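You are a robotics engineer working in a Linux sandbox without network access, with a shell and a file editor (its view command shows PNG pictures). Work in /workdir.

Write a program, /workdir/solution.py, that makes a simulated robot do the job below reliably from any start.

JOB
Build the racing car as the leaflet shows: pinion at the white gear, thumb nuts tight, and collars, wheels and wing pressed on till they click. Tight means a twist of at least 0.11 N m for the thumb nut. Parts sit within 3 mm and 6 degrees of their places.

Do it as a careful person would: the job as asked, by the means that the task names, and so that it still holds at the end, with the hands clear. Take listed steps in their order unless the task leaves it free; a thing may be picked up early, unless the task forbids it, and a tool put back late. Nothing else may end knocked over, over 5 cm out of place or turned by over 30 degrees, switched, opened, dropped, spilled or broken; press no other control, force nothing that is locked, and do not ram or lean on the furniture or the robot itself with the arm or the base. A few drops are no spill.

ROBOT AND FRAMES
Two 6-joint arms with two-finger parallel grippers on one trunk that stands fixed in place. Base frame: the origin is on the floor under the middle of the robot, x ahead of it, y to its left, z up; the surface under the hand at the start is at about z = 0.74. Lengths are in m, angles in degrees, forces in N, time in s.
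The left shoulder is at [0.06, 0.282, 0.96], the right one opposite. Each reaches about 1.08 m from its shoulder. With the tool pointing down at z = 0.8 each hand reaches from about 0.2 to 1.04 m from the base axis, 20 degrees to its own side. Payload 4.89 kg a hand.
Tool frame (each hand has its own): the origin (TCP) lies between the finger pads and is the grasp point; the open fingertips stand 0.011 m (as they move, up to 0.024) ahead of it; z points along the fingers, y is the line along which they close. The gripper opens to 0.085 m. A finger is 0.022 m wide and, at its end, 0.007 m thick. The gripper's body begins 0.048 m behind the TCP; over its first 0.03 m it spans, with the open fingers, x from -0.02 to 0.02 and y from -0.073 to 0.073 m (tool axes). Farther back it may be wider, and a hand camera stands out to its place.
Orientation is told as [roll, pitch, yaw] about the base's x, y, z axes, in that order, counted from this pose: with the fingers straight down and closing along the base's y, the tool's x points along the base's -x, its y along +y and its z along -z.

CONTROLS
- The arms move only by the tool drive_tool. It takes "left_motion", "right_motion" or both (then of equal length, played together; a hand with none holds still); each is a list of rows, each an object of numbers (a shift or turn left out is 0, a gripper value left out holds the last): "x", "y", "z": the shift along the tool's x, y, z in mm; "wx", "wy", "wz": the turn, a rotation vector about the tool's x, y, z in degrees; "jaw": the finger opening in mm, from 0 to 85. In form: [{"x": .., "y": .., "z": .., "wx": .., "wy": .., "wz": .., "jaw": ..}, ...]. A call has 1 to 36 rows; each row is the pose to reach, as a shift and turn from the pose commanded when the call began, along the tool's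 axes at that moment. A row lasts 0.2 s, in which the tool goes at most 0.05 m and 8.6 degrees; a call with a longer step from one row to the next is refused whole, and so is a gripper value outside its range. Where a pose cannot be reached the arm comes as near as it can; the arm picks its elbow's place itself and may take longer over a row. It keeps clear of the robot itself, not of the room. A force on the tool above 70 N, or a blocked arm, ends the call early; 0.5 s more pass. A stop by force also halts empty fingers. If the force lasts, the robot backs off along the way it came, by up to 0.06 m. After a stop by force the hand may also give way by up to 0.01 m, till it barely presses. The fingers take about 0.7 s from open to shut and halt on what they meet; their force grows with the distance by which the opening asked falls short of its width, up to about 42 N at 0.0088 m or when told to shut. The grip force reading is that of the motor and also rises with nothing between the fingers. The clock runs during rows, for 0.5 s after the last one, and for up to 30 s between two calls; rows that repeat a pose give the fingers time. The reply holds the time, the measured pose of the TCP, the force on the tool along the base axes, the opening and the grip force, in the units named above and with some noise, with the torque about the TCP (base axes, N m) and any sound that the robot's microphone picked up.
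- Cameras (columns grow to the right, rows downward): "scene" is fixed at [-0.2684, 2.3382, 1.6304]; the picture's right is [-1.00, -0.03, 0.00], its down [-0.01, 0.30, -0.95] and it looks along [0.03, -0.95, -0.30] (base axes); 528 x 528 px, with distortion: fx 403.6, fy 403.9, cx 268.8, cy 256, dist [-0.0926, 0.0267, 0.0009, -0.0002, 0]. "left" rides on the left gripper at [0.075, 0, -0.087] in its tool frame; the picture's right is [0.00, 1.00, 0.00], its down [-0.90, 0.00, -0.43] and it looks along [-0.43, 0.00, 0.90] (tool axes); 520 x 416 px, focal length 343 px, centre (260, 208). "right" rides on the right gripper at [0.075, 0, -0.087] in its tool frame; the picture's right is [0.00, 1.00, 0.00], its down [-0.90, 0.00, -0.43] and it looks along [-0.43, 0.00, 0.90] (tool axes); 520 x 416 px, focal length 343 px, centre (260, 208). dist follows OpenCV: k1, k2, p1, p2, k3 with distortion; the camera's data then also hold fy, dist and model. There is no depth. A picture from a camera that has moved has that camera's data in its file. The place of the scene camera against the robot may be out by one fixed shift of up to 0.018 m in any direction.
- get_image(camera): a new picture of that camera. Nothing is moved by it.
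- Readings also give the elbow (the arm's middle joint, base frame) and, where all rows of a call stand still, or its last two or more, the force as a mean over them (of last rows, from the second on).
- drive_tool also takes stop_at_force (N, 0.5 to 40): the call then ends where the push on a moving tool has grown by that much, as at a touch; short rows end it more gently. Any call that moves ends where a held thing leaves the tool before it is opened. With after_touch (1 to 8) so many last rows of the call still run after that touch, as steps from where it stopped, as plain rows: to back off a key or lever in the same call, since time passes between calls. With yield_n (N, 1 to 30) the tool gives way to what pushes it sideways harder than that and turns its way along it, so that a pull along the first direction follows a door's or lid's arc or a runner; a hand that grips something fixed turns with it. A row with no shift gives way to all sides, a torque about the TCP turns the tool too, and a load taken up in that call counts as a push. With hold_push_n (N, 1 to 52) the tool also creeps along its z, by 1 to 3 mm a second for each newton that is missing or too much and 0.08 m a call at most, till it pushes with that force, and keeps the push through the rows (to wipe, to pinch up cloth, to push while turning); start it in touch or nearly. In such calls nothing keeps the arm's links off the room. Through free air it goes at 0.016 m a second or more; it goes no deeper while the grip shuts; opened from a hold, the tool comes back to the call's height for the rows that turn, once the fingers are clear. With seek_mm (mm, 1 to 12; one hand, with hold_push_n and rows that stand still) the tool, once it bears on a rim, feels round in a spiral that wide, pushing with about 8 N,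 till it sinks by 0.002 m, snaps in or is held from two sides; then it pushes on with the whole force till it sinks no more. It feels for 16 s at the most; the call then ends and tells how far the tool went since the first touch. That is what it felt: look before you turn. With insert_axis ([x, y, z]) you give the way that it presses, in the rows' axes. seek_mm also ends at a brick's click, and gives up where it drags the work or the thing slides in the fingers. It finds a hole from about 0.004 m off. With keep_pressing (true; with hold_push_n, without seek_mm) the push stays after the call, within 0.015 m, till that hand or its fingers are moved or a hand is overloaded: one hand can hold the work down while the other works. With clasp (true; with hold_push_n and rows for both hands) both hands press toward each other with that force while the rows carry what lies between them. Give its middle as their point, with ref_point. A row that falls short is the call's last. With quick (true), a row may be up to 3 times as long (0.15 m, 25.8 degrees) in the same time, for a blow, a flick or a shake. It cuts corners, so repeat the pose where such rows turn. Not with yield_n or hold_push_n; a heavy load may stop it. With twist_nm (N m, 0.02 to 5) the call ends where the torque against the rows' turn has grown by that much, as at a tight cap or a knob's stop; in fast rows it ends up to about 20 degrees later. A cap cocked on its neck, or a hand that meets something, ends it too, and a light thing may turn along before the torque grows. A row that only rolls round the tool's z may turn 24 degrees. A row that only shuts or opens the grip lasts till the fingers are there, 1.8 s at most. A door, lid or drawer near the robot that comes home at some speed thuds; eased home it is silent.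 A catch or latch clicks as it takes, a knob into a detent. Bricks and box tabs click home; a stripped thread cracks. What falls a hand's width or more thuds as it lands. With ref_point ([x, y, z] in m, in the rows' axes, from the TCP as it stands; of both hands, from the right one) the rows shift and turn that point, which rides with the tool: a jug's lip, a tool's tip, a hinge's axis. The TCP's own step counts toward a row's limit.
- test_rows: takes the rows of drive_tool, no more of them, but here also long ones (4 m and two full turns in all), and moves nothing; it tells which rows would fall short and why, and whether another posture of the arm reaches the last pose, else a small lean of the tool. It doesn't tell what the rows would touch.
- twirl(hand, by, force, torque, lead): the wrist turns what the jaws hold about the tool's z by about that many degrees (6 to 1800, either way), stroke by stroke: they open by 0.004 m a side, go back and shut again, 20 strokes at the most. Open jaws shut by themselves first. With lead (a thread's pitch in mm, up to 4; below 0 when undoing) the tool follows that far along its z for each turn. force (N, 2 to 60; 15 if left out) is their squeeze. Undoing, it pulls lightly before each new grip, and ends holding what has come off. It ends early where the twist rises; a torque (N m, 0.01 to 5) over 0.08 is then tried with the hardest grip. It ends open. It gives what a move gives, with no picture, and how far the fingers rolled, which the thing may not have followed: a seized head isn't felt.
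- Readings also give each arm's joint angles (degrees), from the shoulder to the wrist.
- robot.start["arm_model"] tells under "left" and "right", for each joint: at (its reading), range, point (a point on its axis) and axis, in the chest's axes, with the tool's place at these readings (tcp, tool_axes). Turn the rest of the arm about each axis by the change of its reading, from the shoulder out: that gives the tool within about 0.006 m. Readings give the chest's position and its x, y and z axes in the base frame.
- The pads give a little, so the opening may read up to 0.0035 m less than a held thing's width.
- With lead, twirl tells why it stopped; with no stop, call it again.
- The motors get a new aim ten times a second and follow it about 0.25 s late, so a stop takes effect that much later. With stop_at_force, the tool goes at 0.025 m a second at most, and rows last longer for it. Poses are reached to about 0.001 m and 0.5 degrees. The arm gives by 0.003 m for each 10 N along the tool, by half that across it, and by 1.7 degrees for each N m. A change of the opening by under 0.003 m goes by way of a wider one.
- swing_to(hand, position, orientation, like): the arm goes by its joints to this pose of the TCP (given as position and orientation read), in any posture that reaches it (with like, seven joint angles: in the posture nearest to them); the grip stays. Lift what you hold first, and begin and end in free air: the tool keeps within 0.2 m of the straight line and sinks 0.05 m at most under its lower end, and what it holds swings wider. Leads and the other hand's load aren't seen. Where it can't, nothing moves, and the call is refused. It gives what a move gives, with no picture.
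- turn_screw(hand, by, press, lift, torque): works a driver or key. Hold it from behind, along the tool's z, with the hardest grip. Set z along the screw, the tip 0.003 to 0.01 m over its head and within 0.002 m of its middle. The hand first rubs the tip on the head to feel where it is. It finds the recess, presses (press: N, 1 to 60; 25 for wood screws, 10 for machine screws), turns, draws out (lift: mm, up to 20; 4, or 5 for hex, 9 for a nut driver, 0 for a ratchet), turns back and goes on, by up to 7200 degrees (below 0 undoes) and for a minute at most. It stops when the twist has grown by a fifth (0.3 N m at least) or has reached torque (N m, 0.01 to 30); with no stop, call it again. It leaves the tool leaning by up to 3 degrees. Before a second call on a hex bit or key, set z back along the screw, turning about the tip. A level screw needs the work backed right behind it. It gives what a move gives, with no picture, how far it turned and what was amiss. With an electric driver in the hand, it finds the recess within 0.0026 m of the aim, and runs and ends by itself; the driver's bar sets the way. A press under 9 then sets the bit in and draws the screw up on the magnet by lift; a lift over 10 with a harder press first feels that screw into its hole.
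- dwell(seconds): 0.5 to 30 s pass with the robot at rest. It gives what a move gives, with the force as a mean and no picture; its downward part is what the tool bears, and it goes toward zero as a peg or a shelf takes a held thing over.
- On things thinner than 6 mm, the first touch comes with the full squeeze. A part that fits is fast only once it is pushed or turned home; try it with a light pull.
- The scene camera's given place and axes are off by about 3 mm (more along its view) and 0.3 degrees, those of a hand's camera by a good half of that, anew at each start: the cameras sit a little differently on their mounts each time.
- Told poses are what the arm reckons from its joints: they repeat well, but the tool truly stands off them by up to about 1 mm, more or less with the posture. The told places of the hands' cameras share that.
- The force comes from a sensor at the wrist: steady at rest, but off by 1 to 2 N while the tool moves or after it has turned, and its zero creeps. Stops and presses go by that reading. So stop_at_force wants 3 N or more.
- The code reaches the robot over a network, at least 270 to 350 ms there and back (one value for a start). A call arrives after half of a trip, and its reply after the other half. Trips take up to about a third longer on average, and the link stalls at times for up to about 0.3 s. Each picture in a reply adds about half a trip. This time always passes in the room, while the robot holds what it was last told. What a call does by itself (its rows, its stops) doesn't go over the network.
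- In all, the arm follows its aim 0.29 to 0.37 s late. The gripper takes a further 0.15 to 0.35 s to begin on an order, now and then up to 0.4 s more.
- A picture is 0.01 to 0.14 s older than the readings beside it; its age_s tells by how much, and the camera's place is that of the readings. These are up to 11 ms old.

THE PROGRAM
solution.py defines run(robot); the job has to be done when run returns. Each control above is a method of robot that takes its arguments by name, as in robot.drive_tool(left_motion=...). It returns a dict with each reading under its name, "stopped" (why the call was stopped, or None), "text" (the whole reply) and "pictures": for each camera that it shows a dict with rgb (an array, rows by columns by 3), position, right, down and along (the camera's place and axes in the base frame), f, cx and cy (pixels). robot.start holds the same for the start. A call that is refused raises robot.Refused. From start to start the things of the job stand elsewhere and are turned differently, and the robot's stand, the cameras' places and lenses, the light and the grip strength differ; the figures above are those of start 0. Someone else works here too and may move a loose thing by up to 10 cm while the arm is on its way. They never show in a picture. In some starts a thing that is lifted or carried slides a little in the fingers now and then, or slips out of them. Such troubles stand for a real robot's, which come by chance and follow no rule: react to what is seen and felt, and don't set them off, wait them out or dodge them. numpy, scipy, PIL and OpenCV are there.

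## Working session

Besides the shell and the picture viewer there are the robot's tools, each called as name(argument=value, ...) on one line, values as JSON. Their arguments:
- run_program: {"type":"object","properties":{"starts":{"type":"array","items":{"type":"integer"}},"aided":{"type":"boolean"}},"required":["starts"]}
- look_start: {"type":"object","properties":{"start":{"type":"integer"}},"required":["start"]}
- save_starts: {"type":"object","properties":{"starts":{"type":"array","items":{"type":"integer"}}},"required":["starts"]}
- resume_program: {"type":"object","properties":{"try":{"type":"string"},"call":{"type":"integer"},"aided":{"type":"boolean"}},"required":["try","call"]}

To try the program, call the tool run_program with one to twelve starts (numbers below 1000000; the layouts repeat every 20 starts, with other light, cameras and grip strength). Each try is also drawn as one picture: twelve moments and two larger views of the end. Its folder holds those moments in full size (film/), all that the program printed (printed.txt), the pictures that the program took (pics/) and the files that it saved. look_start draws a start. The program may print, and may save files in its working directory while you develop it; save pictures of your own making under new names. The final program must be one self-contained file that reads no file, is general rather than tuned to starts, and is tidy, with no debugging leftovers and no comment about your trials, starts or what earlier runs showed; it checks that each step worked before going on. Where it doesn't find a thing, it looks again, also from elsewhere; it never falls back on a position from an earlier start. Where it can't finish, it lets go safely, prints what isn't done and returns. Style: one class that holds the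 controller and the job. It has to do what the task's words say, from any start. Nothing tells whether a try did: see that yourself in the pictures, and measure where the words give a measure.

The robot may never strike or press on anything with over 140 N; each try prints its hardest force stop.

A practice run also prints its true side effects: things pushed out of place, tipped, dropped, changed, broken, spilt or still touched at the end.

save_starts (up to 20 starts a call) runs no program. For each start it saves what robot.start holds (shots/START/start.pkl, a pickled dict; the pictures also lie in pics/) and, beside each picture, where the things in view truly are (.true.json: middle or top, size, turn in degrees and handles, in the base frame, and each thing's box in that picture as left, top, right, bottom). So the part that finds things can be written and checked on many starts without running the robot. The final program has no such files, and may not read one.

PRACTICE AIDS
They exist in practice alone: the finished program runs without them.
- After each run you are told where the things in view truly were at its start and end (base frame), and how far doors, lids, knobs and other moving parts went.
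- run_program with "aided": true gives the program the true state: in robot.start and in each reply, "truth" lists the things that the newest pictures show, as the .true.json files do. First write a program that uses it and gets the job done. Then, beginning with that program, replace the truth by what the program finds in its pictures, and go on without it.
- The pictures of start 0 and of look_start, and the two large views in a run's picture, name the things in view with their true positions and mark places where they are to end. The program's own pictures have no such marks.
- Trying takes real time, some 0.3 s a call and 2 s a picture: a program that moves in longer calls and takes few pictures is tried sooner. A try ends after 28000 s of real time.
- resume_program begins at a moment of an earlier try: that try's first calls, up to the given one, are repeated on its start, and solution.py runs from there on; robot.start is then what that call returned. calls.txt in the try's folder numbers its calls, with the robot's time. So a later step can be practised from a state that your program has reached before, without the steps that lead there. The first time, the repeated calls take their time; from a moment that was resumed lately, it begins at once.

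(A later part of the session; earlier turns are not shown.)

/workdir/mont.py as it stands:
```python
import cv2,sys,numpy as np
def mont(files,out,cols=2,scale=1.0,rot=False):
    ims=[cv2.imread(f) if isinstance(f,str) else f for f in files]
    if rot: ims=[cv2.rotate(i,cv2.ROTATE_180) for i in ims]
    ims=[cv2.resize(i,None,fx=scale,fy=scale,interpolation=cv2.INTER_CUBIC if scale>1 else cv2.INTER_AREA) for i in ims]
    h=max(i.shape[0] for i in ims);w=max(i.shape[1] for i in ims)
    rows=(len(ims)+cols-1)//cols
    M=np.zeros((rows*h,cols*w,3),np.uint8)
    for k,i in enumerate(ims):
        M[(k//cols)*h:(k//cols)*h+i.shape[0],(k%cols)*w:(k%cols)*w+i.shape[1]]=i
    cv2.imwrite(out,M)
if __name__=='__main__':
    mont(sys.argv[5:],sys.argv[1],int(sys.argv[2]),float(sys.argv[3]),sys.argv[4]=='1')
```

run_program(starts=[0], aided=true)

```text
start 0: the program ran to its end; ended at 48 s after 34 calls; force stops 0; side effects: none; picture: runs/002_start0/film.png
truly, at the start (base frame, m): electric motor middle [0.756, 0.263, 0.758], turned -116.0 degrees; steering servo middle [0.684, 0.335, 0.755], turned 44.0 degrees; radio receiver middle [0.795, 0.088, 0.747], turned 12.0 degrees; speed controller middle [0.502, -0.113, 0.75], turned 149.0 degrees; flat battery middle [0.79, -0.158, 0.749], turned 85.0 degrees; battery brace middle [0.829, -0.402, 0.746], turned 160.0 degrees; foam bumper middle [0.886, 0.304, 0.748], turned -54.0 degrees; rear wing middle [0.871, 0.166, 0.753], turned -91.0 degrees; thumb nut middle [0.719, -0.234, 0.745], turned 96.0 degrees; post collar middle [0.699, 0.216, 0.744], turned 159.0 degrees; narrow foam wheel middle [0.562, 0.131, 0.765], turned -151.0 degrees; wide foam wheel middle [0.803, 0.152, 0.765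], turned -161.0 degrees; thumb nut middle [0.902, -0.321, 0.745], turned -119.0 degrees; post collar middle [0.668, -0.362, 0.744], turned -175.0 degrees; narrow foam wheel middle [0.561, -0.171, 0.765], turned -10.0 degrees; wide foam wheel middle [0.797, -0.251, 0.765], turned 10.0 degrees
truly, at the end (base frame, m): electric motor middle [0.756, 0.263, 0.758], turned -116.0 degrees; steering servo middle [0.684, 0.335, 0.755], turned 44.0 degrees; radio receiver middle [0.795, 0.088, 0.747], turned 12.0 degrees; speed controller middle [0.502, -0.113, 0.75], turned 149.0 degrees; flat battery middle [0.79, -0.158, 0.749], turned 85.0 degrees; battery brace middle [0.829, -0.402, 0.746], turned 160.0 degrees; foam bumper middle [0.886, 0.304, 0.748], turned -54.0 degrees; rear wing middle [0.871, 0.166, 0.753], turned -91.0 degrees; thumb nut middle [0.719, -0.234, 0.745], turned 96.0 degrees; narrow foam wheel middle [0.562, 0.131, 0.765], turned -151.0 degrees; wide foam wheel middle [0.803, 0.152, 0.765], turned -161.0 degrees; thumb nut middle [0.902, -0.321, 0.745], turned -119.0 degrees; post collar middle [0.668, -0.362, 0.744], turned -175.0 degrees; narrow foam wheel middle [0.561, -0.171, 0.765], turned -10.0 degrees; wide foam wheel middle [0.797, -0.251, 0.765], turned 10.0 degrees; chock middle [0.74, 0.165, 0.744], turned -90.0 degrees
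0.502, -0.113, 0.75], 'size': [0.032, 0.028, 0.021], 'yaw': 149.0, 'tilt': 0, 'foot_top_z': [0.74, 0.761]}, {'name': 'flat battery', 'centre': [0.79, -0.158, 0.749], 'size': [0.093, 0.047, 0.018], 'yaw': 85.0, 'tilt': 0, 'foot_top_z': [0.74, 0.758]}, {'name': 'battery brace', 'centre': [0.829, -0.402, 0.746], 'size': [0.128, 0.016, 0.012], 'yaw': 160.0, 'tilt': 0, 'foot_top_z': [0.74, 0.752]}, {'name': 'foam bumper', 'centre': [0.886, 0.304, 0.748], 'size': [0.096, 0.028, 0.016], 'yaw': -54.0, 'tilt': 0, 'foot_top_z': [0.74, 0.756]}, {'name': 'rear wing', 'centre': [0.871, 0.166, 0.753], 'size': [0.114, 0.036, 0.027], 'yaw': -91.0, 'tilt': 0, 'foot_top_z': [0.74, 0.767]}, {'name': 'thumb nut', 'centre': [0.719, -0.234, 0.745], 'size': [0.017, 0.017, 0.01], 'yaw': 96.0, 'tilt': 0, 'foot_top_z': [0.74, 0.75]}, {'name': 'narrow foam wheel', 'centre': [0.562, 0.131, 0.765], 'size': [0.044, 0.044, 0.026], 'yaw': -151.0, 'tilt': 90, 'foot_top_z': [0.743, 0.787]}, {'name': 'wide foam wheel', 'centre': [0.803, 0.152, 0.765], 'size': [0.044, 0.044, 0.038], 'yaw': -161.0, 'tilt': 90, 'foot_top_z': [0.743, 0.787]}, {'name': 'thumb nut', 'centre': [0.902, -0.321, 0.745], 'size': [0.017, 0.017, 0.01], 'yaw': -119.0, 'tilt': 0, 'foot_top_z': [0.74, 0.75]}, {'name': 'post collar', 'centre': [0.668, -0.362, 0.744], 'size': [0.014, 0.014, 0.009], 'yaw': -175.0, 'tilt': 0, 'foot_top_z': [0.74, 0.749]}, {'name': 'narrow foam wheel', 'centre': [0.561, -0.171, 0.765], 'size': [0.044, 0.044, 0.026], 'yaw': -10.0, 'tilt': 90, 'foot_top_z': [0.743, 0.787]}, {'name': 'wide foam wheel', 'centre': [0.797, -0.251, 0.765], 'size': [0.044, 0.044, 0.038], 'yaw': 10.0, 'tilt': 90, 'foot_top_z': [0.743, 0.787]}, {'name': 'racing car chassis', 'centre': [0.726, -0.04, 0.792], 'size': [0.124, 0.272, 0.055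], 'yaw': -90.0, 'tilt': 0, 'foot_top_z': [0.765, 0.82]}]
obl0 want [ 0.6022 -0.04    0.8828] got [0.561, 0.0174, 0.8178] [-0.1, -26.5, 0.0] [31.9, 32.8, 0.0, 112.3, 168.1, 103.6, 29.1]
obl1 want [ 0.6922 -0.04    0.8828] got [0.6489, 0.0173, 0.8362] [-0.1, -26.4, 0.0] [27.6, 36.9, 0.0, 100.3, 160.9, 101.8, 25.0]
obl2 want [ 0.7822 -0.04    0.8828] got [0.7374, 0.0173, 0.8536] [-0.1, -26.4, 0.0] [24.1, 42.5, 0.0, 86.1, 152.9, 100.4, 21.9]
side0 want [0.65   0.0204 0.8856] got [0.6074, 0.0778, 0.8304] [12.8, -25.0, -95.2] [11.4, 29.6, 0.0, 113.6, 159.8, 67.3, -77.6]
side1 want [0.8    0.0204 0.8856] got [0.7543, 0.0775, 0.8598] [12.7, -25.0, -95.2] [9.0, 39.9, 0.0, 87.7, 143.1, 66.7, -80.1]
```

```bash
cd /workdir; ls runs/002_start0 runs/002_start0/pics; cut -c1-400 runs/002_start0/printed.txt; cat runs/002_start0/calls.txt | cut -c1-200
```

```text
runs/002_start0:
calls.txt
film
film.png
p_leaf.pkl
p_leaf0.pkl
p_leaf1.pkl
p_leaf2.pkl
p_leaf3.pkl
p_leaf4.pkl
p_leaf5.pkl
p_obl0.pkl
p_obl1.pkl
p_obl2.pkl
p_side0.pkl
p_side1.pkl
p_top.pkl
p_top0.pkl
p_top1.pkl
p_top2.pkl
pics
printed.txt
solution.py

runs/002_start0/pics:
000_left.json
000_left.png
000_right.json
000_right.png
000_scene.json
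000_scene.png
003_left.json
003_left.png
006_left.json
006_left.png
008_left.json
008_left.png
011_left.json
011_left.png
013_left.json
013_left.png
016_left.json
016_left.png
018_left.json
018_left.png
021_left.json
021_left.png
023_left.json
023_left.png
026_left.json
026_left.png
028_left.json
028_left.png
031_left.json
031_left.png
033_left.json
033_left.png
035_left.json
035_left.png
040_left.json
040_left.png
042_left.json
042_left.png
['Refused', 'start']
time_s: 1.9
left_position: [0.6651, 0.287, 1.0758]
left_orientation: [0.0, 0.0, -0.1]
left_contact_force: [-0.9, 0.4, 0.0]
left_moment: [-0.06, -0.12, 0.01]
left_gripper_width: 0.0852
left_grip_force: 0.1
left_joint angles: [-0.1, 15.9, 0.0, 81.6, 97.5, 90.0, -0.2]
left_elbow: [0.1761, 0.4131, 1.369]
right_position: [0.4998, -0.4496, 1.1001]
right_orientation: [0.2, -0.1, 0.0]
right_contact_force: [-0.1, 0.3, -0.2]
right_moment: [-0.05, -0.02, 0.01]
right_gripper_width: 0.0852
right_grip_force: 0.1
right_joint angles: [-21.7, -9.6, 0.0, 105.0, 95.5, 89.8, -21.7]
right_elbow: [-0.003, -0.3869, 1.3791]
right joints allow a turn about the tool's z of: [190.0, -150.0]
chest position: [-0.0, 0.0, 0.96]
chest axes: [[1.0, -0.0001, 0.0], [0.0001, 1.0, 0.0001], [0.0, -0.0001, 1.0]]
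dict_keys(['stopped', 'text', 'time_s', 'left_position', 'left_orientation', 'left_contact_force', 'left_moment', 'left_gripper_width', 'left_grip_force', 'left_joint angles', 'left_elbow', 'right_position', 'right_orientation', 'right_contact_force', 'right_moment', 'right_gripper_width', 'right_grip_force', 'right_joint angles', 'right_elbow', "right joints allow a turn about the tool's z of", '
leaf want [0.7633 0.03   1.049 ] got [0.7627, 0.0302, 1.049] [0.2, -34.9, -0.1] [23.4, 31.1, 0.0, 78.4, 142.1, 103.3, 19.5]
taken [{'name': 'electric motor', 'centre': [0.756, 0.263, 0.758], 'size': [0.06, 0.035, 0.035], 'yaw': -116.0, 'tilt': 0, 'foot_top_z': [0.74, 0.775]}, {'name': 'steering servo', 'centre': [0.684, 0.335, 0.755], 'size': [0.036, 0.022, 0.031], 'yaw': 44.0, 'tilt': 0, 'foot_top_z': [0.74, 0.771]}, {'name': 'radio receiver', 'centre': [0.795, 0.088, 0.747], 'size': [0.026, 0.02, 0.015], 'yaw': 12.0,
leaf0 want [0.939  0.12   1.0826] got [0.9385, 0.12, 1.0823] [-0.1, -30.0, -0.2] [12.1, 49.8, 0.0, 39.0, 118.2, 95.8, 10.3]
leaf1 want [ 0.939  -0.06    1.0826] got [0.9372, 0.0, 1.0827] [-0.1, -30.1, -0.2] [20.1, 68.9, 0.0, 1.6, 99.1, 99.7, 17.3]
leaf2 want [0.899  0.12   0.9926] got [0.8982, 0.1807, 0.9921] [-0.1, -30.1, -0.2] [8.2, 42.1, 0.0, 66.3, 138.2, 93.9, 6.9]
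leaf3 want [ 0.899  -0.06    0.9926] got [0.8976, 0.0001, 0.9918] [0.0, -30.0, -0.2] [21.0, 53.9, 0.0, 44.4, 126.7, 100.2, 18.2]
leaf4 want [0.859  0.12   0.9126] got [0.8589, 0.1806, 0.9121] [-0.1, -30.1, -0.2] [8.6, 42.0, 0.0, 79.4, 151.2, 94.1, 7.3]
leaf5 want [ 0.859  -0.06    0.9126] got [0.858, 0.0006, 0.9116] [0.0, -30.0, -0.2] [22.1, 51.8, 0.0, 60.5, 140.5, 100.7, 19.1]
top want [ 0.7605 -0.04    0.9992] got [0.7782, 0.0168, 0.9808] [-0.5, 14.2, -0.3] [18.5, 68.4, 0.0, 3.4, 58.4, 85.1, 17.7]
[{'name': 'electric motor', 'centre': [0.756, 0.263, 0.758], 'size': [0.06, 0.035, 0.035], 'yaw': -116.0, 'tilt': 0, 'foot_top_z': [0.74, 0.775]}, {'name': 'steering servo', 'centre': [0.684, 0.335, 0.755], 'size': [0.036, 0.022, 0.031], 'yaw': 44.0, 'tilt': 0, 'foot_top_z': [0.74, 0.771]}, {'name': 'radio receiver', 'centre': [0.795, 0.088, 0.747], 'size': [0.026, 0.02, 0.015], 'yaw': 12.0, 'tilt
top0 want [ 0.6804 -0.04    0.8692] got [0.7247, 0.0168, 0.838] [-0.3, 14.3, -0.2] [19.7, 54.3, 0.0, 52.4, 93.3, 85.0, 18.9]
[{'name': 'electric motor', 'centre': [0.756, 0.263, 0.758], 'size': [0.06, 0.035, 0.035], 'yaw': -116.0, 'tilt': 0, 'foot_top_z': [0.74, 0.775]}, {'name': 'steering servo', 'centre': [0.684, 0.335, 0.755], 'size': [0.036, 0.022, 0.031], 'yaw': 44.0, 'tilt': 0, 'foot_top_z': [0.74, 0.771]}, {'name': 'radio receiver', 'centre': [0.795, 0.088, 0.747], 'size': [0.026, 0.02, 0.015], 'yaw': 12.0, 'tilt
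top1 want [ 0.7704 -0.04    0.8692] got [0.8127, 0.0163, 0.8561] [-0.3, 14.3, -0.2] [17.9, 74.5, 0.0, 9.6, 70.6, 85.4, 17.1]
[{'name': 'electric motor', 'centre': [0.756, 0.263, 0.758], 'size': [0.06, 0.035, 0.035], 'yaw': -116.0, 'tilt': 0, 'foot_top_z': [0.74, 0.775]}, {'name': 'steering servo', 'centre': [0.684, 0.335, 0.755], 'size': [0.036, 0.022, 0.031], 'yaw': 44.0, 'tilt': 0, 'foot_top_z': [0.74, 0.771]}, {'name': 'radio receiver', 'centre': [0.795, 0.088, 0.747], 'size': [0.026, 0.02, 0.015], 'yaw': 12.0, 'tilt
top2 want [ 0.8604 -0.04    0.8692] got [0.8173, 0.0171, 0.8562] [-0.4, 14.1, -0.2] [17.7, 78.4, 0.0, 1.5, 66.6, 85.4, 17.0]
[{'name': 'electric motor', 'centre': [0.756, 0.263, 0.758], 'size': [0.06, 0.035, 0.035], 'yaw': -116.0, 'tilt': 0, 'foot_top_z': [0.74, 0.775]}, {'name': 'steering servo', 'centre': [0.684, 0.335, 0.755], 'size': [0.036, 0.022, 0.031], 'yaw': 44.0, 'tilt': 0, 'foot_top_z': [0.74, 0.771]}, {'name': 'radio receiver', 'centre': [0.795, 0.088, 0.747], 'size': [0.026, 0.02, 0.015], 'yaw': 12.0, 'tilt
obl0 want [ 0.6022 -0.04    0.8828] got [0.561, 0.0174, 0.8178] [-0.1, -26.5, 0.0] [31.9, 32.8, 0.0, 112.3, 168.1, 103.6, 29.1]
obl1 want [ 0.6922 -0.04    0.8828] got [0.6489, 0.0173, 0.8362] [-0.1, -26.4, 0.0] [27.6, 36.9, 0.0, 100.3, 160.9, 101.8, 25.0]
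obl2 want [ 0.7822 -0.04    0.8828] got [0.7374, 0.0173, 0.8536] [-0.1, -26.4, 0.0] [24.1, 42.5, 0.0, 86.1, 152.9, 100.4, 21.9]
side0 want [0.65   0.0204 0.8856] got [0.6074, 0.0778, 0.8304] [12.8, -25.0, -95.2] [11.4, 29.6, 0.0, 113.6, 159.8, 67.3, -77.6]
side1 want [0.8    0.0204 0.8856] got [0.7543, 0.0775, 0.8598] [12.7, -25.0, -95.2] [9.0, 39.9, 0.0, 87.7, 143.1, 66.7, -80.1]
1 1.9 s drive_tool
2 4.5 s drive_tool
3 4.9 s get_image
4 7.5 s drive_tool
5 7.8 s get_image
6 9.9 s drive_tool
7 10.2 s get_image
8 12.9 s drive_tool
9 13.3 s get_image
10 15.7 s drive_tool
11 16.1 s get_image
12 18.6 s drive_tool
13 19.0 s get_image
14 21.4 s drive_tool
15 21.7 s get_image
16 24.2 s drive_tool
17 24.6 s get_image
18 26.9 s drive_tool
19 27.3 s get_image
20 29.3 s drive_tool
21 29.6 s get_image
22 31.0 s drive_tool
23 31.4 s get_image
24 34.4 s drive_tool
25 34.8 s get_image
26 36.8 s drive_tool
27 37.1 s get_image
28 39.1 s drive_tool
29 39.5 s get_image
30 41.5 s drive_tool
31 45.1 s drive_tool
32 45.4 s get_image
33 47.6 s drive_tool
34 48.0 s get_image
```

View /workdir/runs/002_start0/film.png

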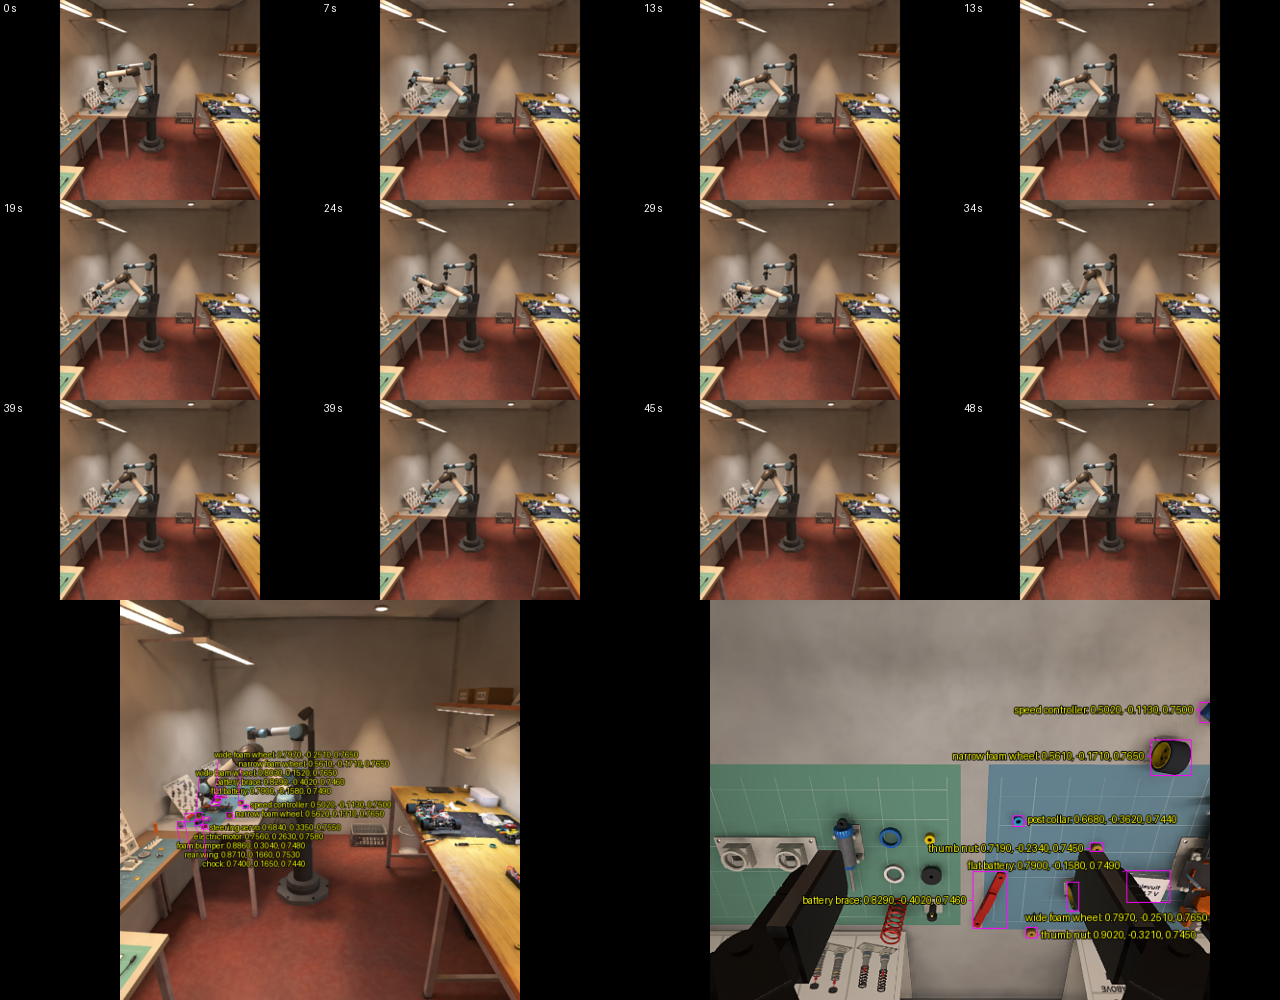

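```bash
cd /workdir; P=runs/002_start0/pics; python3 mont.py v/a.png 1 2.5 1 $P/003_left.png;  python3 mont.py v/b.png 2 1.6 1 $P/006_left.png $P/008_left.png $P/011_left.png $P/013_left.png $P/016_left.png $P/018_left.png; python3 mont.py v/c.png 3 1.25 1 $P/02{1,3,6,8}_left.png $P/03{1,3,5}_left.png $P/04{0,2}_left.png
```

```text
(no output)
```

View /workdir/v/a.png

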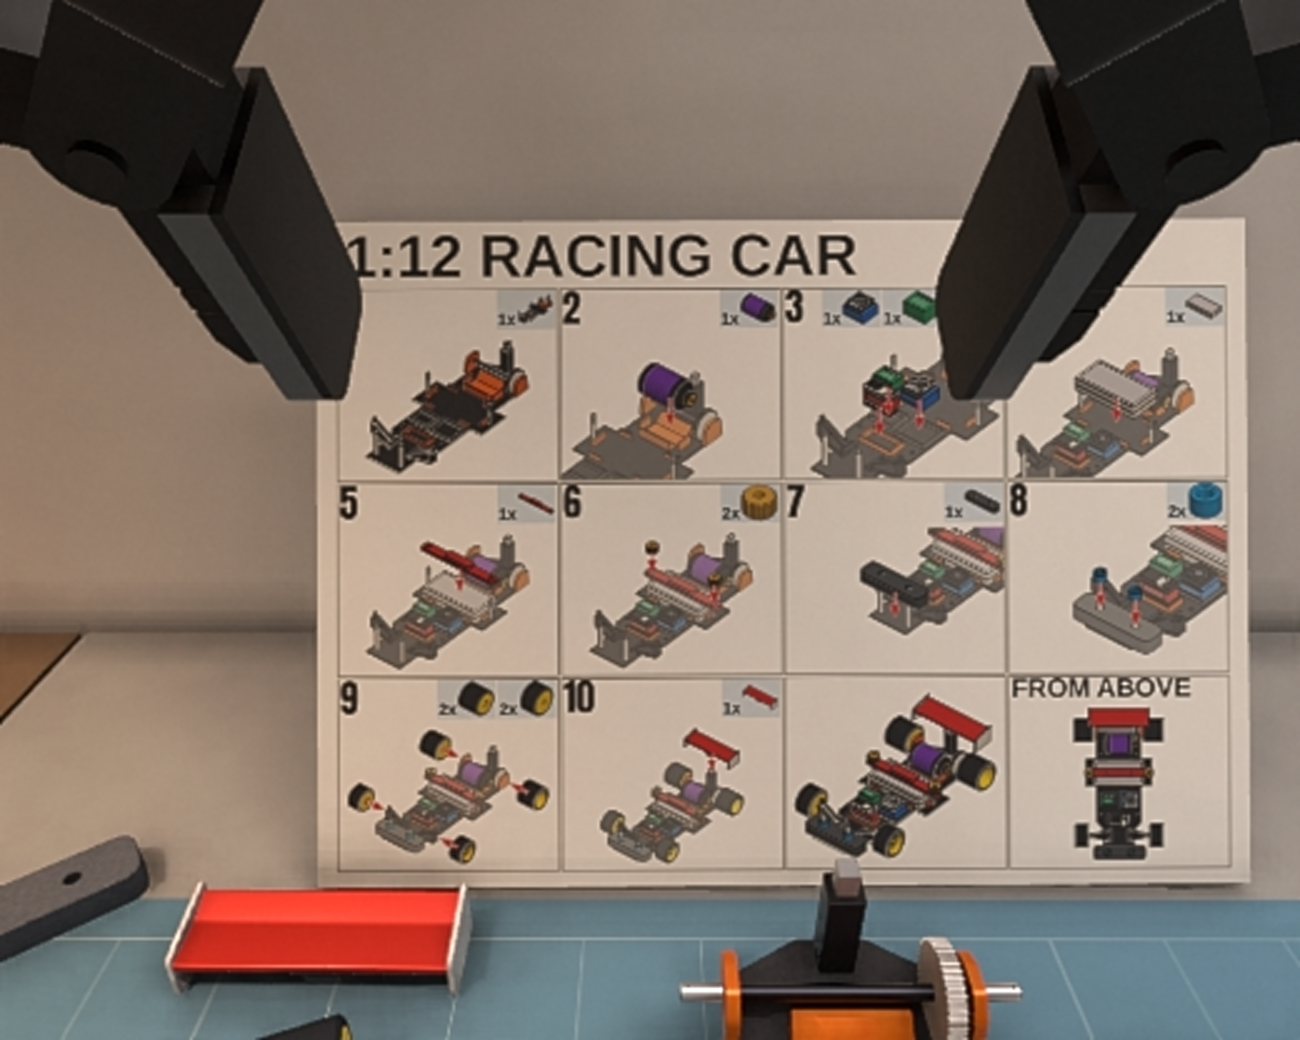

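View /workdir/v/b.png

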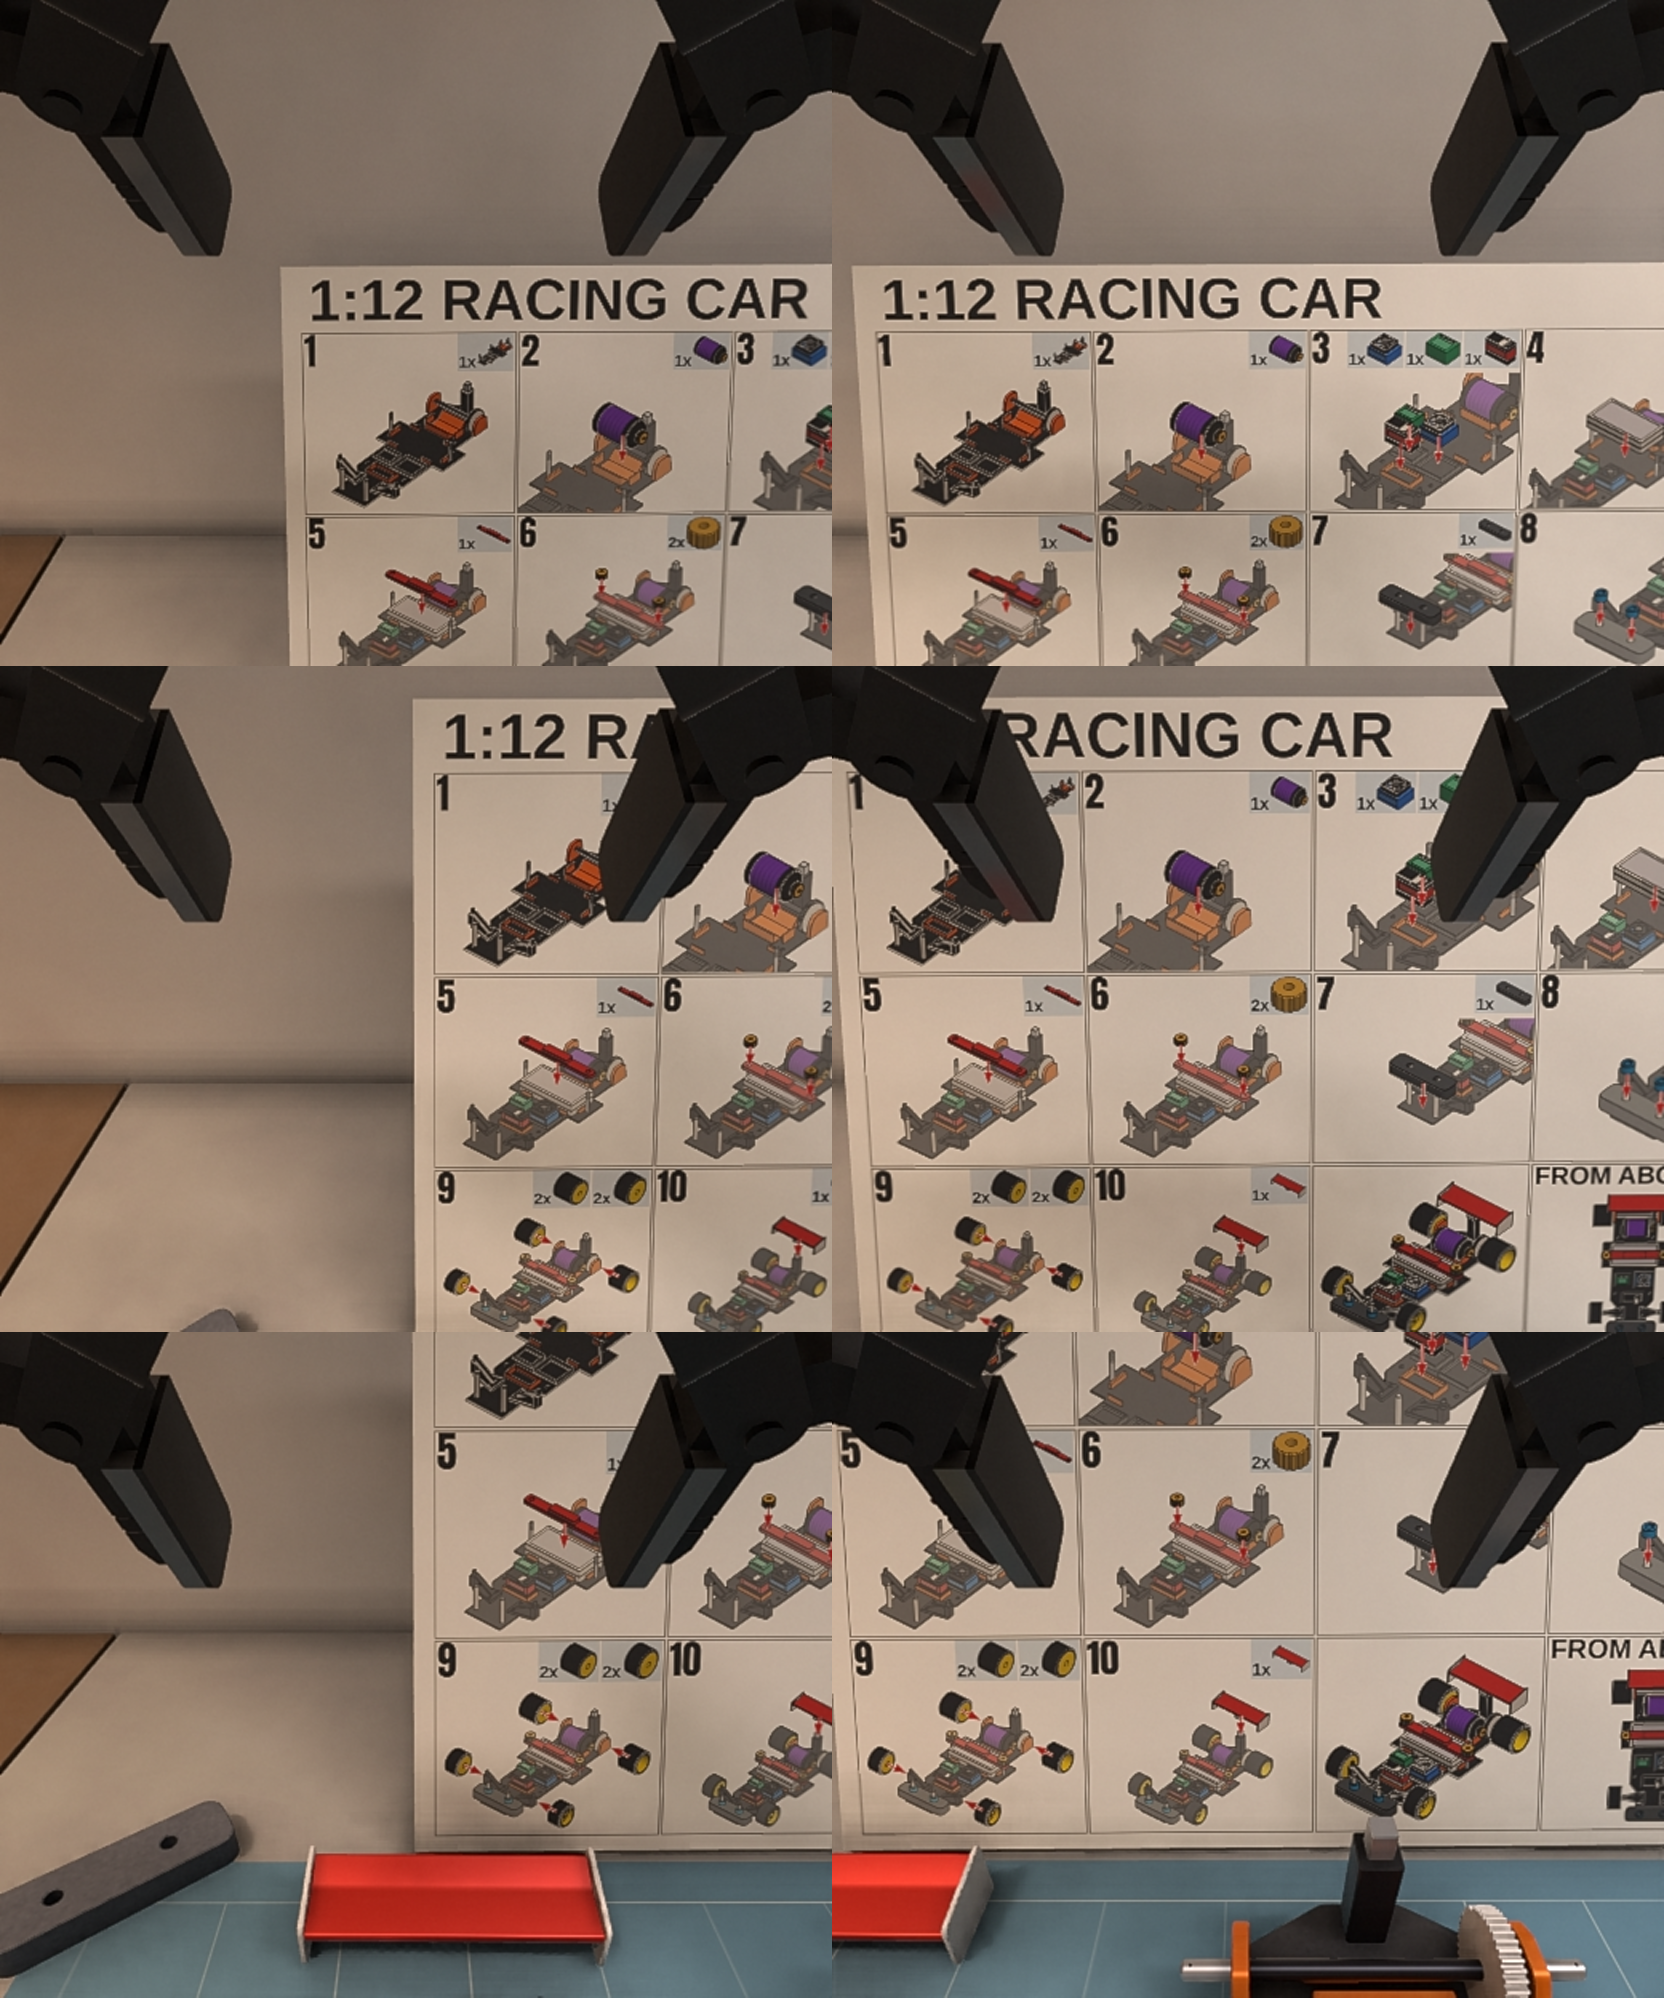

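View /workdir/v/c.png

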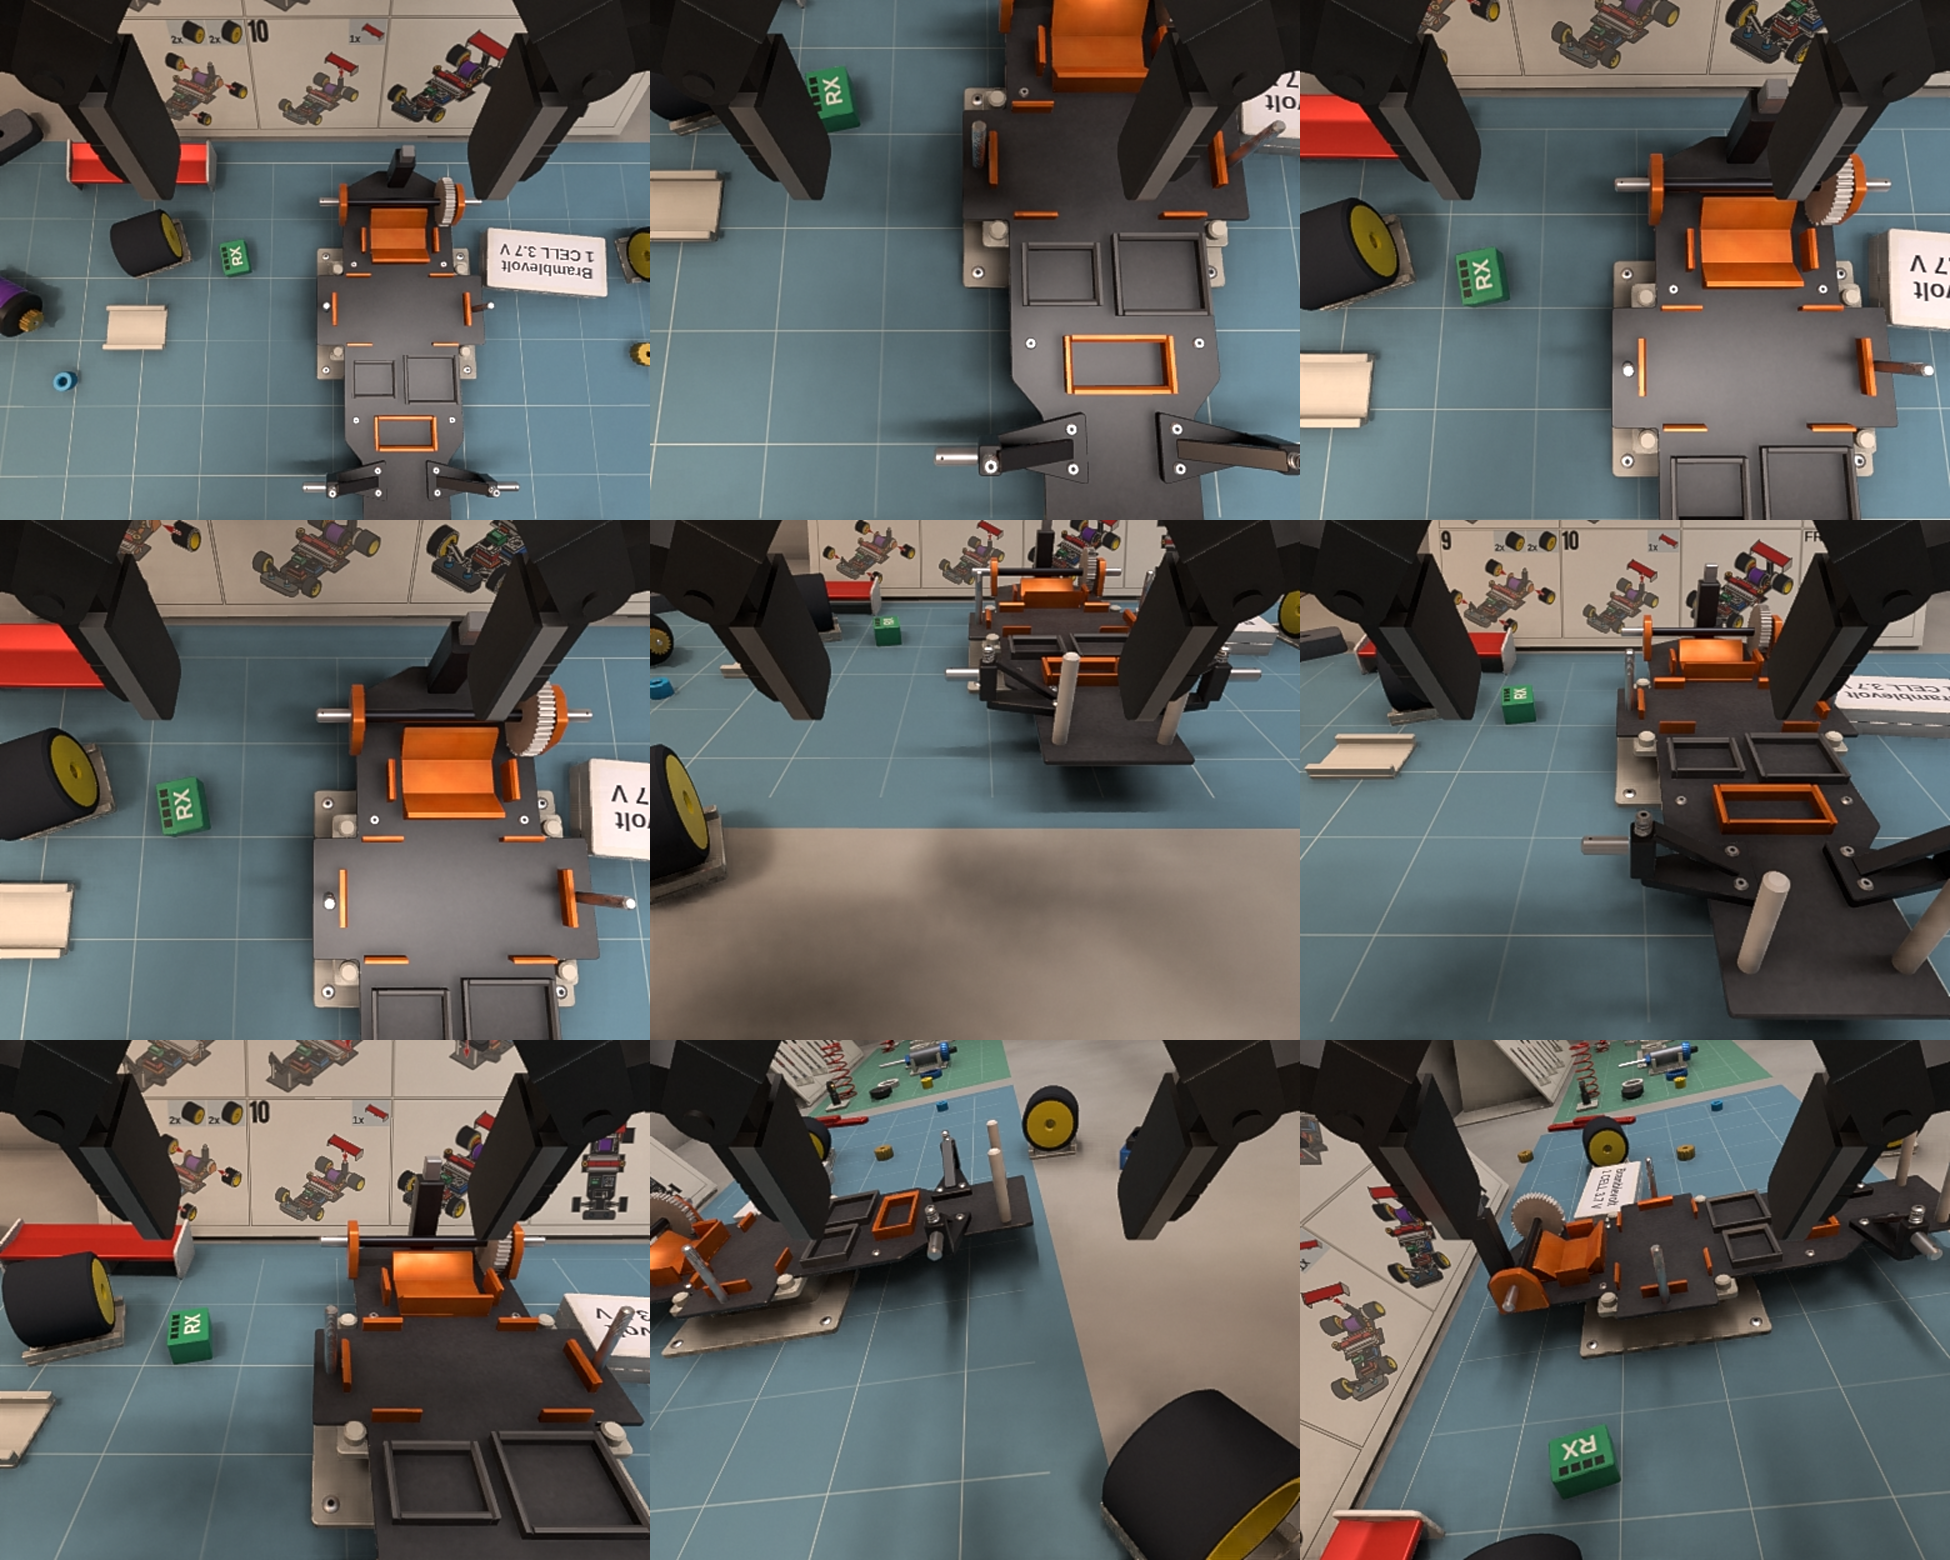

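```bash
cd /workdir; grep dict_keys runs/002_start0/printed.txt | cut -c380-; python3 -c "import torch" ; python3 -c "import sklearn"; python3 -c "import matplotlib"; python3 -c "import numba"; which gcc; python3 --version
cat > base.py <<'E'
import numpy as np, pickle, cv2, json, time
from scipy.spatial.transform import Rotation as Rot
R0=np.diag([-1.,1,-1])
CAM=np.array([.075,0,-.087])
def rpy(r,p,y): return Rot.from_euler('xyz',[r,p,y],degrees=True).as_matrix()@R0
class Kin:
    def __init__(s,m,chest):
        s.at=np.array(m['at']);s.rg=np.array(m['range']);s.pt=np.array(m['point'])+chest;s.ax=np.array(m['axis']);s.tcp=np.array(m['tcp'])+chest;s.R=np.array(m['tool_axes']).T
    def fk(s,q):
        R=np.eye(3);t=np.zeros(3);A=[];P=[]
        for i in range(7):
            A.append(R@s.ax[i]);P.append(R@s.pt[i]+t)
            Ri=cv2.Rodrigues(s.ax[i]*np.radians(q[i]-s.at[i]))[0]
            t=R@(s.pt[i]-Ri@s.pt[i])+t;R=R@Ri
        p=R@s.tcp+t;A=np.array(A)
        return p,R@s.R,np.vstack([np.cross(A,p-np.array(P)).T,A.T*.2])
    def ik(s,p,R,q=None):
        q=s.at.copy() if q is None else np.array(q,float)
        for it in range(60):
            a,b,J=s.fk(q)
            e=np.r_[p-a,.2*Rot.from_matrix(R@b.T).as_rotvec()]
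            if np.linalg.norm(e)<1e-4: return q
            d=np.degrees(J.T@np.linalg.solve(J@J.T+1e-4*np.eye(6),e))
            q=np.clip(q+d*min(1,20/np.abs(d).max()),s.rg[:,0]+[0,0,0,12,0,0,0],s.rg[:,1])
        return None
class B:
    def __init__(s,robot):
        s.r=robot; s.last=robot.start
        if 'arm_model' in s.last: s.kin={h:Kin(s.last['arm_model'][h],np.array(s.last['chest position'])) for h in('left','right')}
    def pose(s,h):
        return np.array(s.last[h+'_position'],float),rpy(*s.last[h+'_orientation'])
    def row(s,h,p,R,jaw=None):
        p0,Ra=s.pose(h)
        d=Ra.T@(p-p0)*1000; w=Rot.from_matrix(Ra.T@R).as_rotvec(degrees=True)
        r=dict(x=d[0],y=d[1],z=d[2],wx=w[0],wy=w[1],wz=w[2])
        r={k:float(v) for k,v in r.items()}
        if jaw is not None: r['jaw']=float(jaw)
        return r
    def move(s,h,p=None,R=None,jaw=None,v=.04,w=8,hold=0,**kw):
        p0,Ra=s.pose(h)
        p=p0 if p is None else np.array(p,float); R=Ra if R is None else R
        rv=Rot.from_matrix(Ra.T@R).as_rotvec()
        n=max(1,int(np.ceil(max(np.linalg.norm(p-p0)/v,np.degrees(np.linalg.norm(rv))/w))))
        ps=[(p0+(p-p0)*k/n,Ra@Rot.from_rotvec(rv*k/n).as_matrix()) for k in range(1,n+1)]
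        ps+=[ps[-1]]*hold
        while ps:
            ch,ps=ps[:36],ps[36:]
            s.last=s.r.drive_tool(**{h+'_motion':[s.row(h,a,b,jaw) for a,b in ch]},**kw)
            if s.last['stopped']:
                print('stopped',s.last['stopped']);break
        return s.last
    def say(s,h,tag=''):
        l=s.last
        std=('position','orientation','contact_force','moment','gripper_width','grip_force','joint angles','elbow')
        ex={k:v for k,v in l.items() if k not in('pictures','truth','text','time_s','chest position','chest axes','arm_model') and not any(k==a+'_'+b for a in('left','right') for b in std) and 'joints allow' not in k and v is not None}
        print(tag,l['time_s'],*[l[h+'_'+k] for k in std[:6]],ex)
    def look(s,h,target,dist,R,name):
        al=R@np.array([-.30,0,.954])
        p=np.array(target)-al*dist-R@CAM
        if s.kin[h].ik(p,R) is None or p[2]<.80:
            print(name,'unreachable',p);return
        if np.linalg.norm(p-s.pose(h)[0])>.04 and min(p[2],s.pose(h)[0][2])<.86:
            s.move(h,np.r_[s.pose(h)[0][:2],.88]); s.move(h,np.r_[p[:2],.88],R)
        s.move(h,p,R,hold=2)
        if np.linalg.norm(p-s.pose(h)[0])>.002: print(name,'want',p.round(4),'got',s.last[h+'_position'],s.last[h+'_orientation'],s.last[h+'_joint angles'])
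        return s.pic(h,name)
    def pic(s,h,name):
        o=s.r.get_image(camera=h)
        pc=o['pictures'][h]
        pickle.dump(dict(pic=pc,hand=h,truth=o.get('truth'),rd={k:v for k,v in s.last.items() if k not in('pictures','truth')}),open(f'p_{name}.pkl','wb'))
        return o
E
cat base.py > solution.py; cat >> solution.py <<'E'
def run(robot):
    b=B(robot)
    T={t['name']:t for t in robot.start['truth'][:12]}
    b.move('left',[.55,.4,1.05])
    for k,(x,y,z) in enumerate(((1.02,-.07,.95),(.95,-.13,.80),(.95,-.04,.80),(.985,-.1,.875),(1.02,-.14,.95))):
        b.look('right',[x,y,z],.17,rpy(0,-35,0),f'leaf{k}')
    b.look('right',[.73,-.04,.78],.33,rpy(0,10,0),'c_top')
    for i,x in enumerate((.63,.72,.81)):
        b.look('right',[x,-.04,.78],.18,rpy(0,15,0),f'c_top{i}')
    for i,x in enumerate((.81,.72,.63)):
        b.look('right',[x,-.04,.78],.2,rpy(0,-25,0),f'c_obl{i}')
    for i,x in enumerate((.63,.72,.81)):
        b.look('right',[x,-.04,.785],.22,rpy(0,-40,90),f'c_sideR{i}')
    for i,x in enumerate((.81,.72,.63)):
        b.look('right',[x,-.04,.785],.18,rpy(0,10,90),f'c_topR{i}')
    b.look('right',[.65,-.04,.785],.2,rpy(0,0,160),'c_back')
    b.move('right',[.65,-.04,.9],rpy(0,0,0))
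    for i,x in enumerate((.63,.72,.81)):
        b.look('right',[x,-.04,.785],.2,rpy(0,-10,-90),f'c_sideL{i}')
    for n,t in T.items():
        if t['centre'][1]<0:
            for i,R in enumerate((rpy(0,10,0),rpy(0,-25,0),rpy(0,-25,60))):
                b.look('right',t['centre'],.18,R,n.split()[-1]+str(i))
    b.move('right',[.55,-.4,1.05],rpy(0,0,0))
    for n,t in T.items():
        if t['centre'][1]>0:
            for i,R in enumerate((rpy(0,5,0),rpy(0,-25,0),rpy(0,-30,-80))):
                b.look('left',t['centre'],.18,R,(n.split()[0] if 'wheel' in n else n.split()[-1])+str(i))
E
```

```text
t the tool's z of", 'chest position', 'chest axes', 'truth', 'pictures']) dict_keys([])
Python 3.13.15
Traceback (most recent call last):
  File "<string>", line 1, in <module>
    import torch
ModuleNotFoundError: No module named 'torch'
Traceback (most recent call last):
  File "<string>", line 1, in <module>
    import sklearn
ModuleNotFoundError: No module named 'sklearn'
Traceback (most recent call last):
  File "<string>", line 1, in <module>
    import matplotlib
ModuleNotFoundError: No module named 'matplotlib'
Traceback (most recent call last):
  File "<string>", line 1, in <module>
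    import numba
ModuleNotFoundError: No module named 'numba'
which: no gcc in (/usr/local/sbin:/usr/local/bin:/usr/sbin:/usr/bin:/sbin:/bin)
```

run_program(starts=[0], aided=true)

```text
start 0: the program ran to its end; ended at 274 s after 169 calls; force stops 0; side effects: none; picture: runs/003_start0/film.png
truly, at the start (base frame, m): electric motor middle [0.756, 0.263, 0.758], turned -116.0 degrees; steering servo middle [0.684, 0.335, 0.755], turned 44.0 degrees; radio receiver middle [0.795, 0.088, 0.747], turned 12.0 degrees; speed controller middle [0.502, -0.113, 0.75], turned 149.0 degrees; flat battery middle [0.79, -0.158, 0.749], turned 85.0 degrees; battery brace middle [0.829, -0.402, 0.746], turned 160.0 degrees; foam bumper middle [0.886, 0.304, 0.748], turned -54.0 degrees; rear wing middle [0.871, 0.166, 0.753], turned -91.0 degrees; thumb nut middle [0.719, -0.234, 0.745], turned 96.0 degrees; post collar middle [0.699, 0.216, 0.744], turned 159.0 degrees; narrow foam wheel middle [0.562, 0.131, 0.765], turned -151.0 degrees; wide foam wheel middle [0.803, 0.152, 0.765], turned -161.0 degrees; thumb nut middle [0.902, -0.321, 0.745], turned -119.0 degrees; post collar middle [0.668, -0.362, 0.744], turned -175.0 degrees; narrow foam wheel middle [0.561, -0.171, 0.765], turned -10.0 degrees; wide foam wheel middle [0.797, -0.251, 0.765], turned 10.0 degrees
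truly, at the end (base frame, m): electric motor middle [0.756, 0.263, 0.758], turned -116.0 degrees; steering servo middle [0.684, 0.335, 0.755], turned 44.0 degrees; radio receiver middle [0.795, 0.088, 0.747], turned 12.0 degrees; speed controller middle [0.502, -0.113, 0.75], turned 149.0 degrees; flat battery middle [0.79, -0.158, 0.749], turned 85.0 degrees; battery brace middle [0.829, -0.402, 0.746], turned 160.0 degrees; foam bumper middle [0.886, 0.304, 0.748], turned -54.0 degrees; rear wing middle [0.871, 0.166, 0.753], turned -91.0 degrees; thumb nut middle [0.719, -0.234, 0.745], turned 96.0 degrees; narrow foam wheel middle [0.562, 0.131, 0.765], turned -151.0 degrees; wide foam wheel middle [0.803, 0.152, 0.765], turned -161.0 degrees; thumb nut middle [0.902, -0.321, 0.745], turned -119.0 degrees; post collar middle [0.668, -0.362, 0.744], turned -175.0 degrees; narrow foam wheel middle [0.561, -0.171, 0.765], turned -10.0 degrees; wide foam wheel middle [0.797, -0.251, 0.765], turned 10.0 degrees; chock middle [0.803, 0.152, 0.744], turned -71.0 degrees
c_top2 unreachable [ 0.85221159 -0.04        0.85639804]
```

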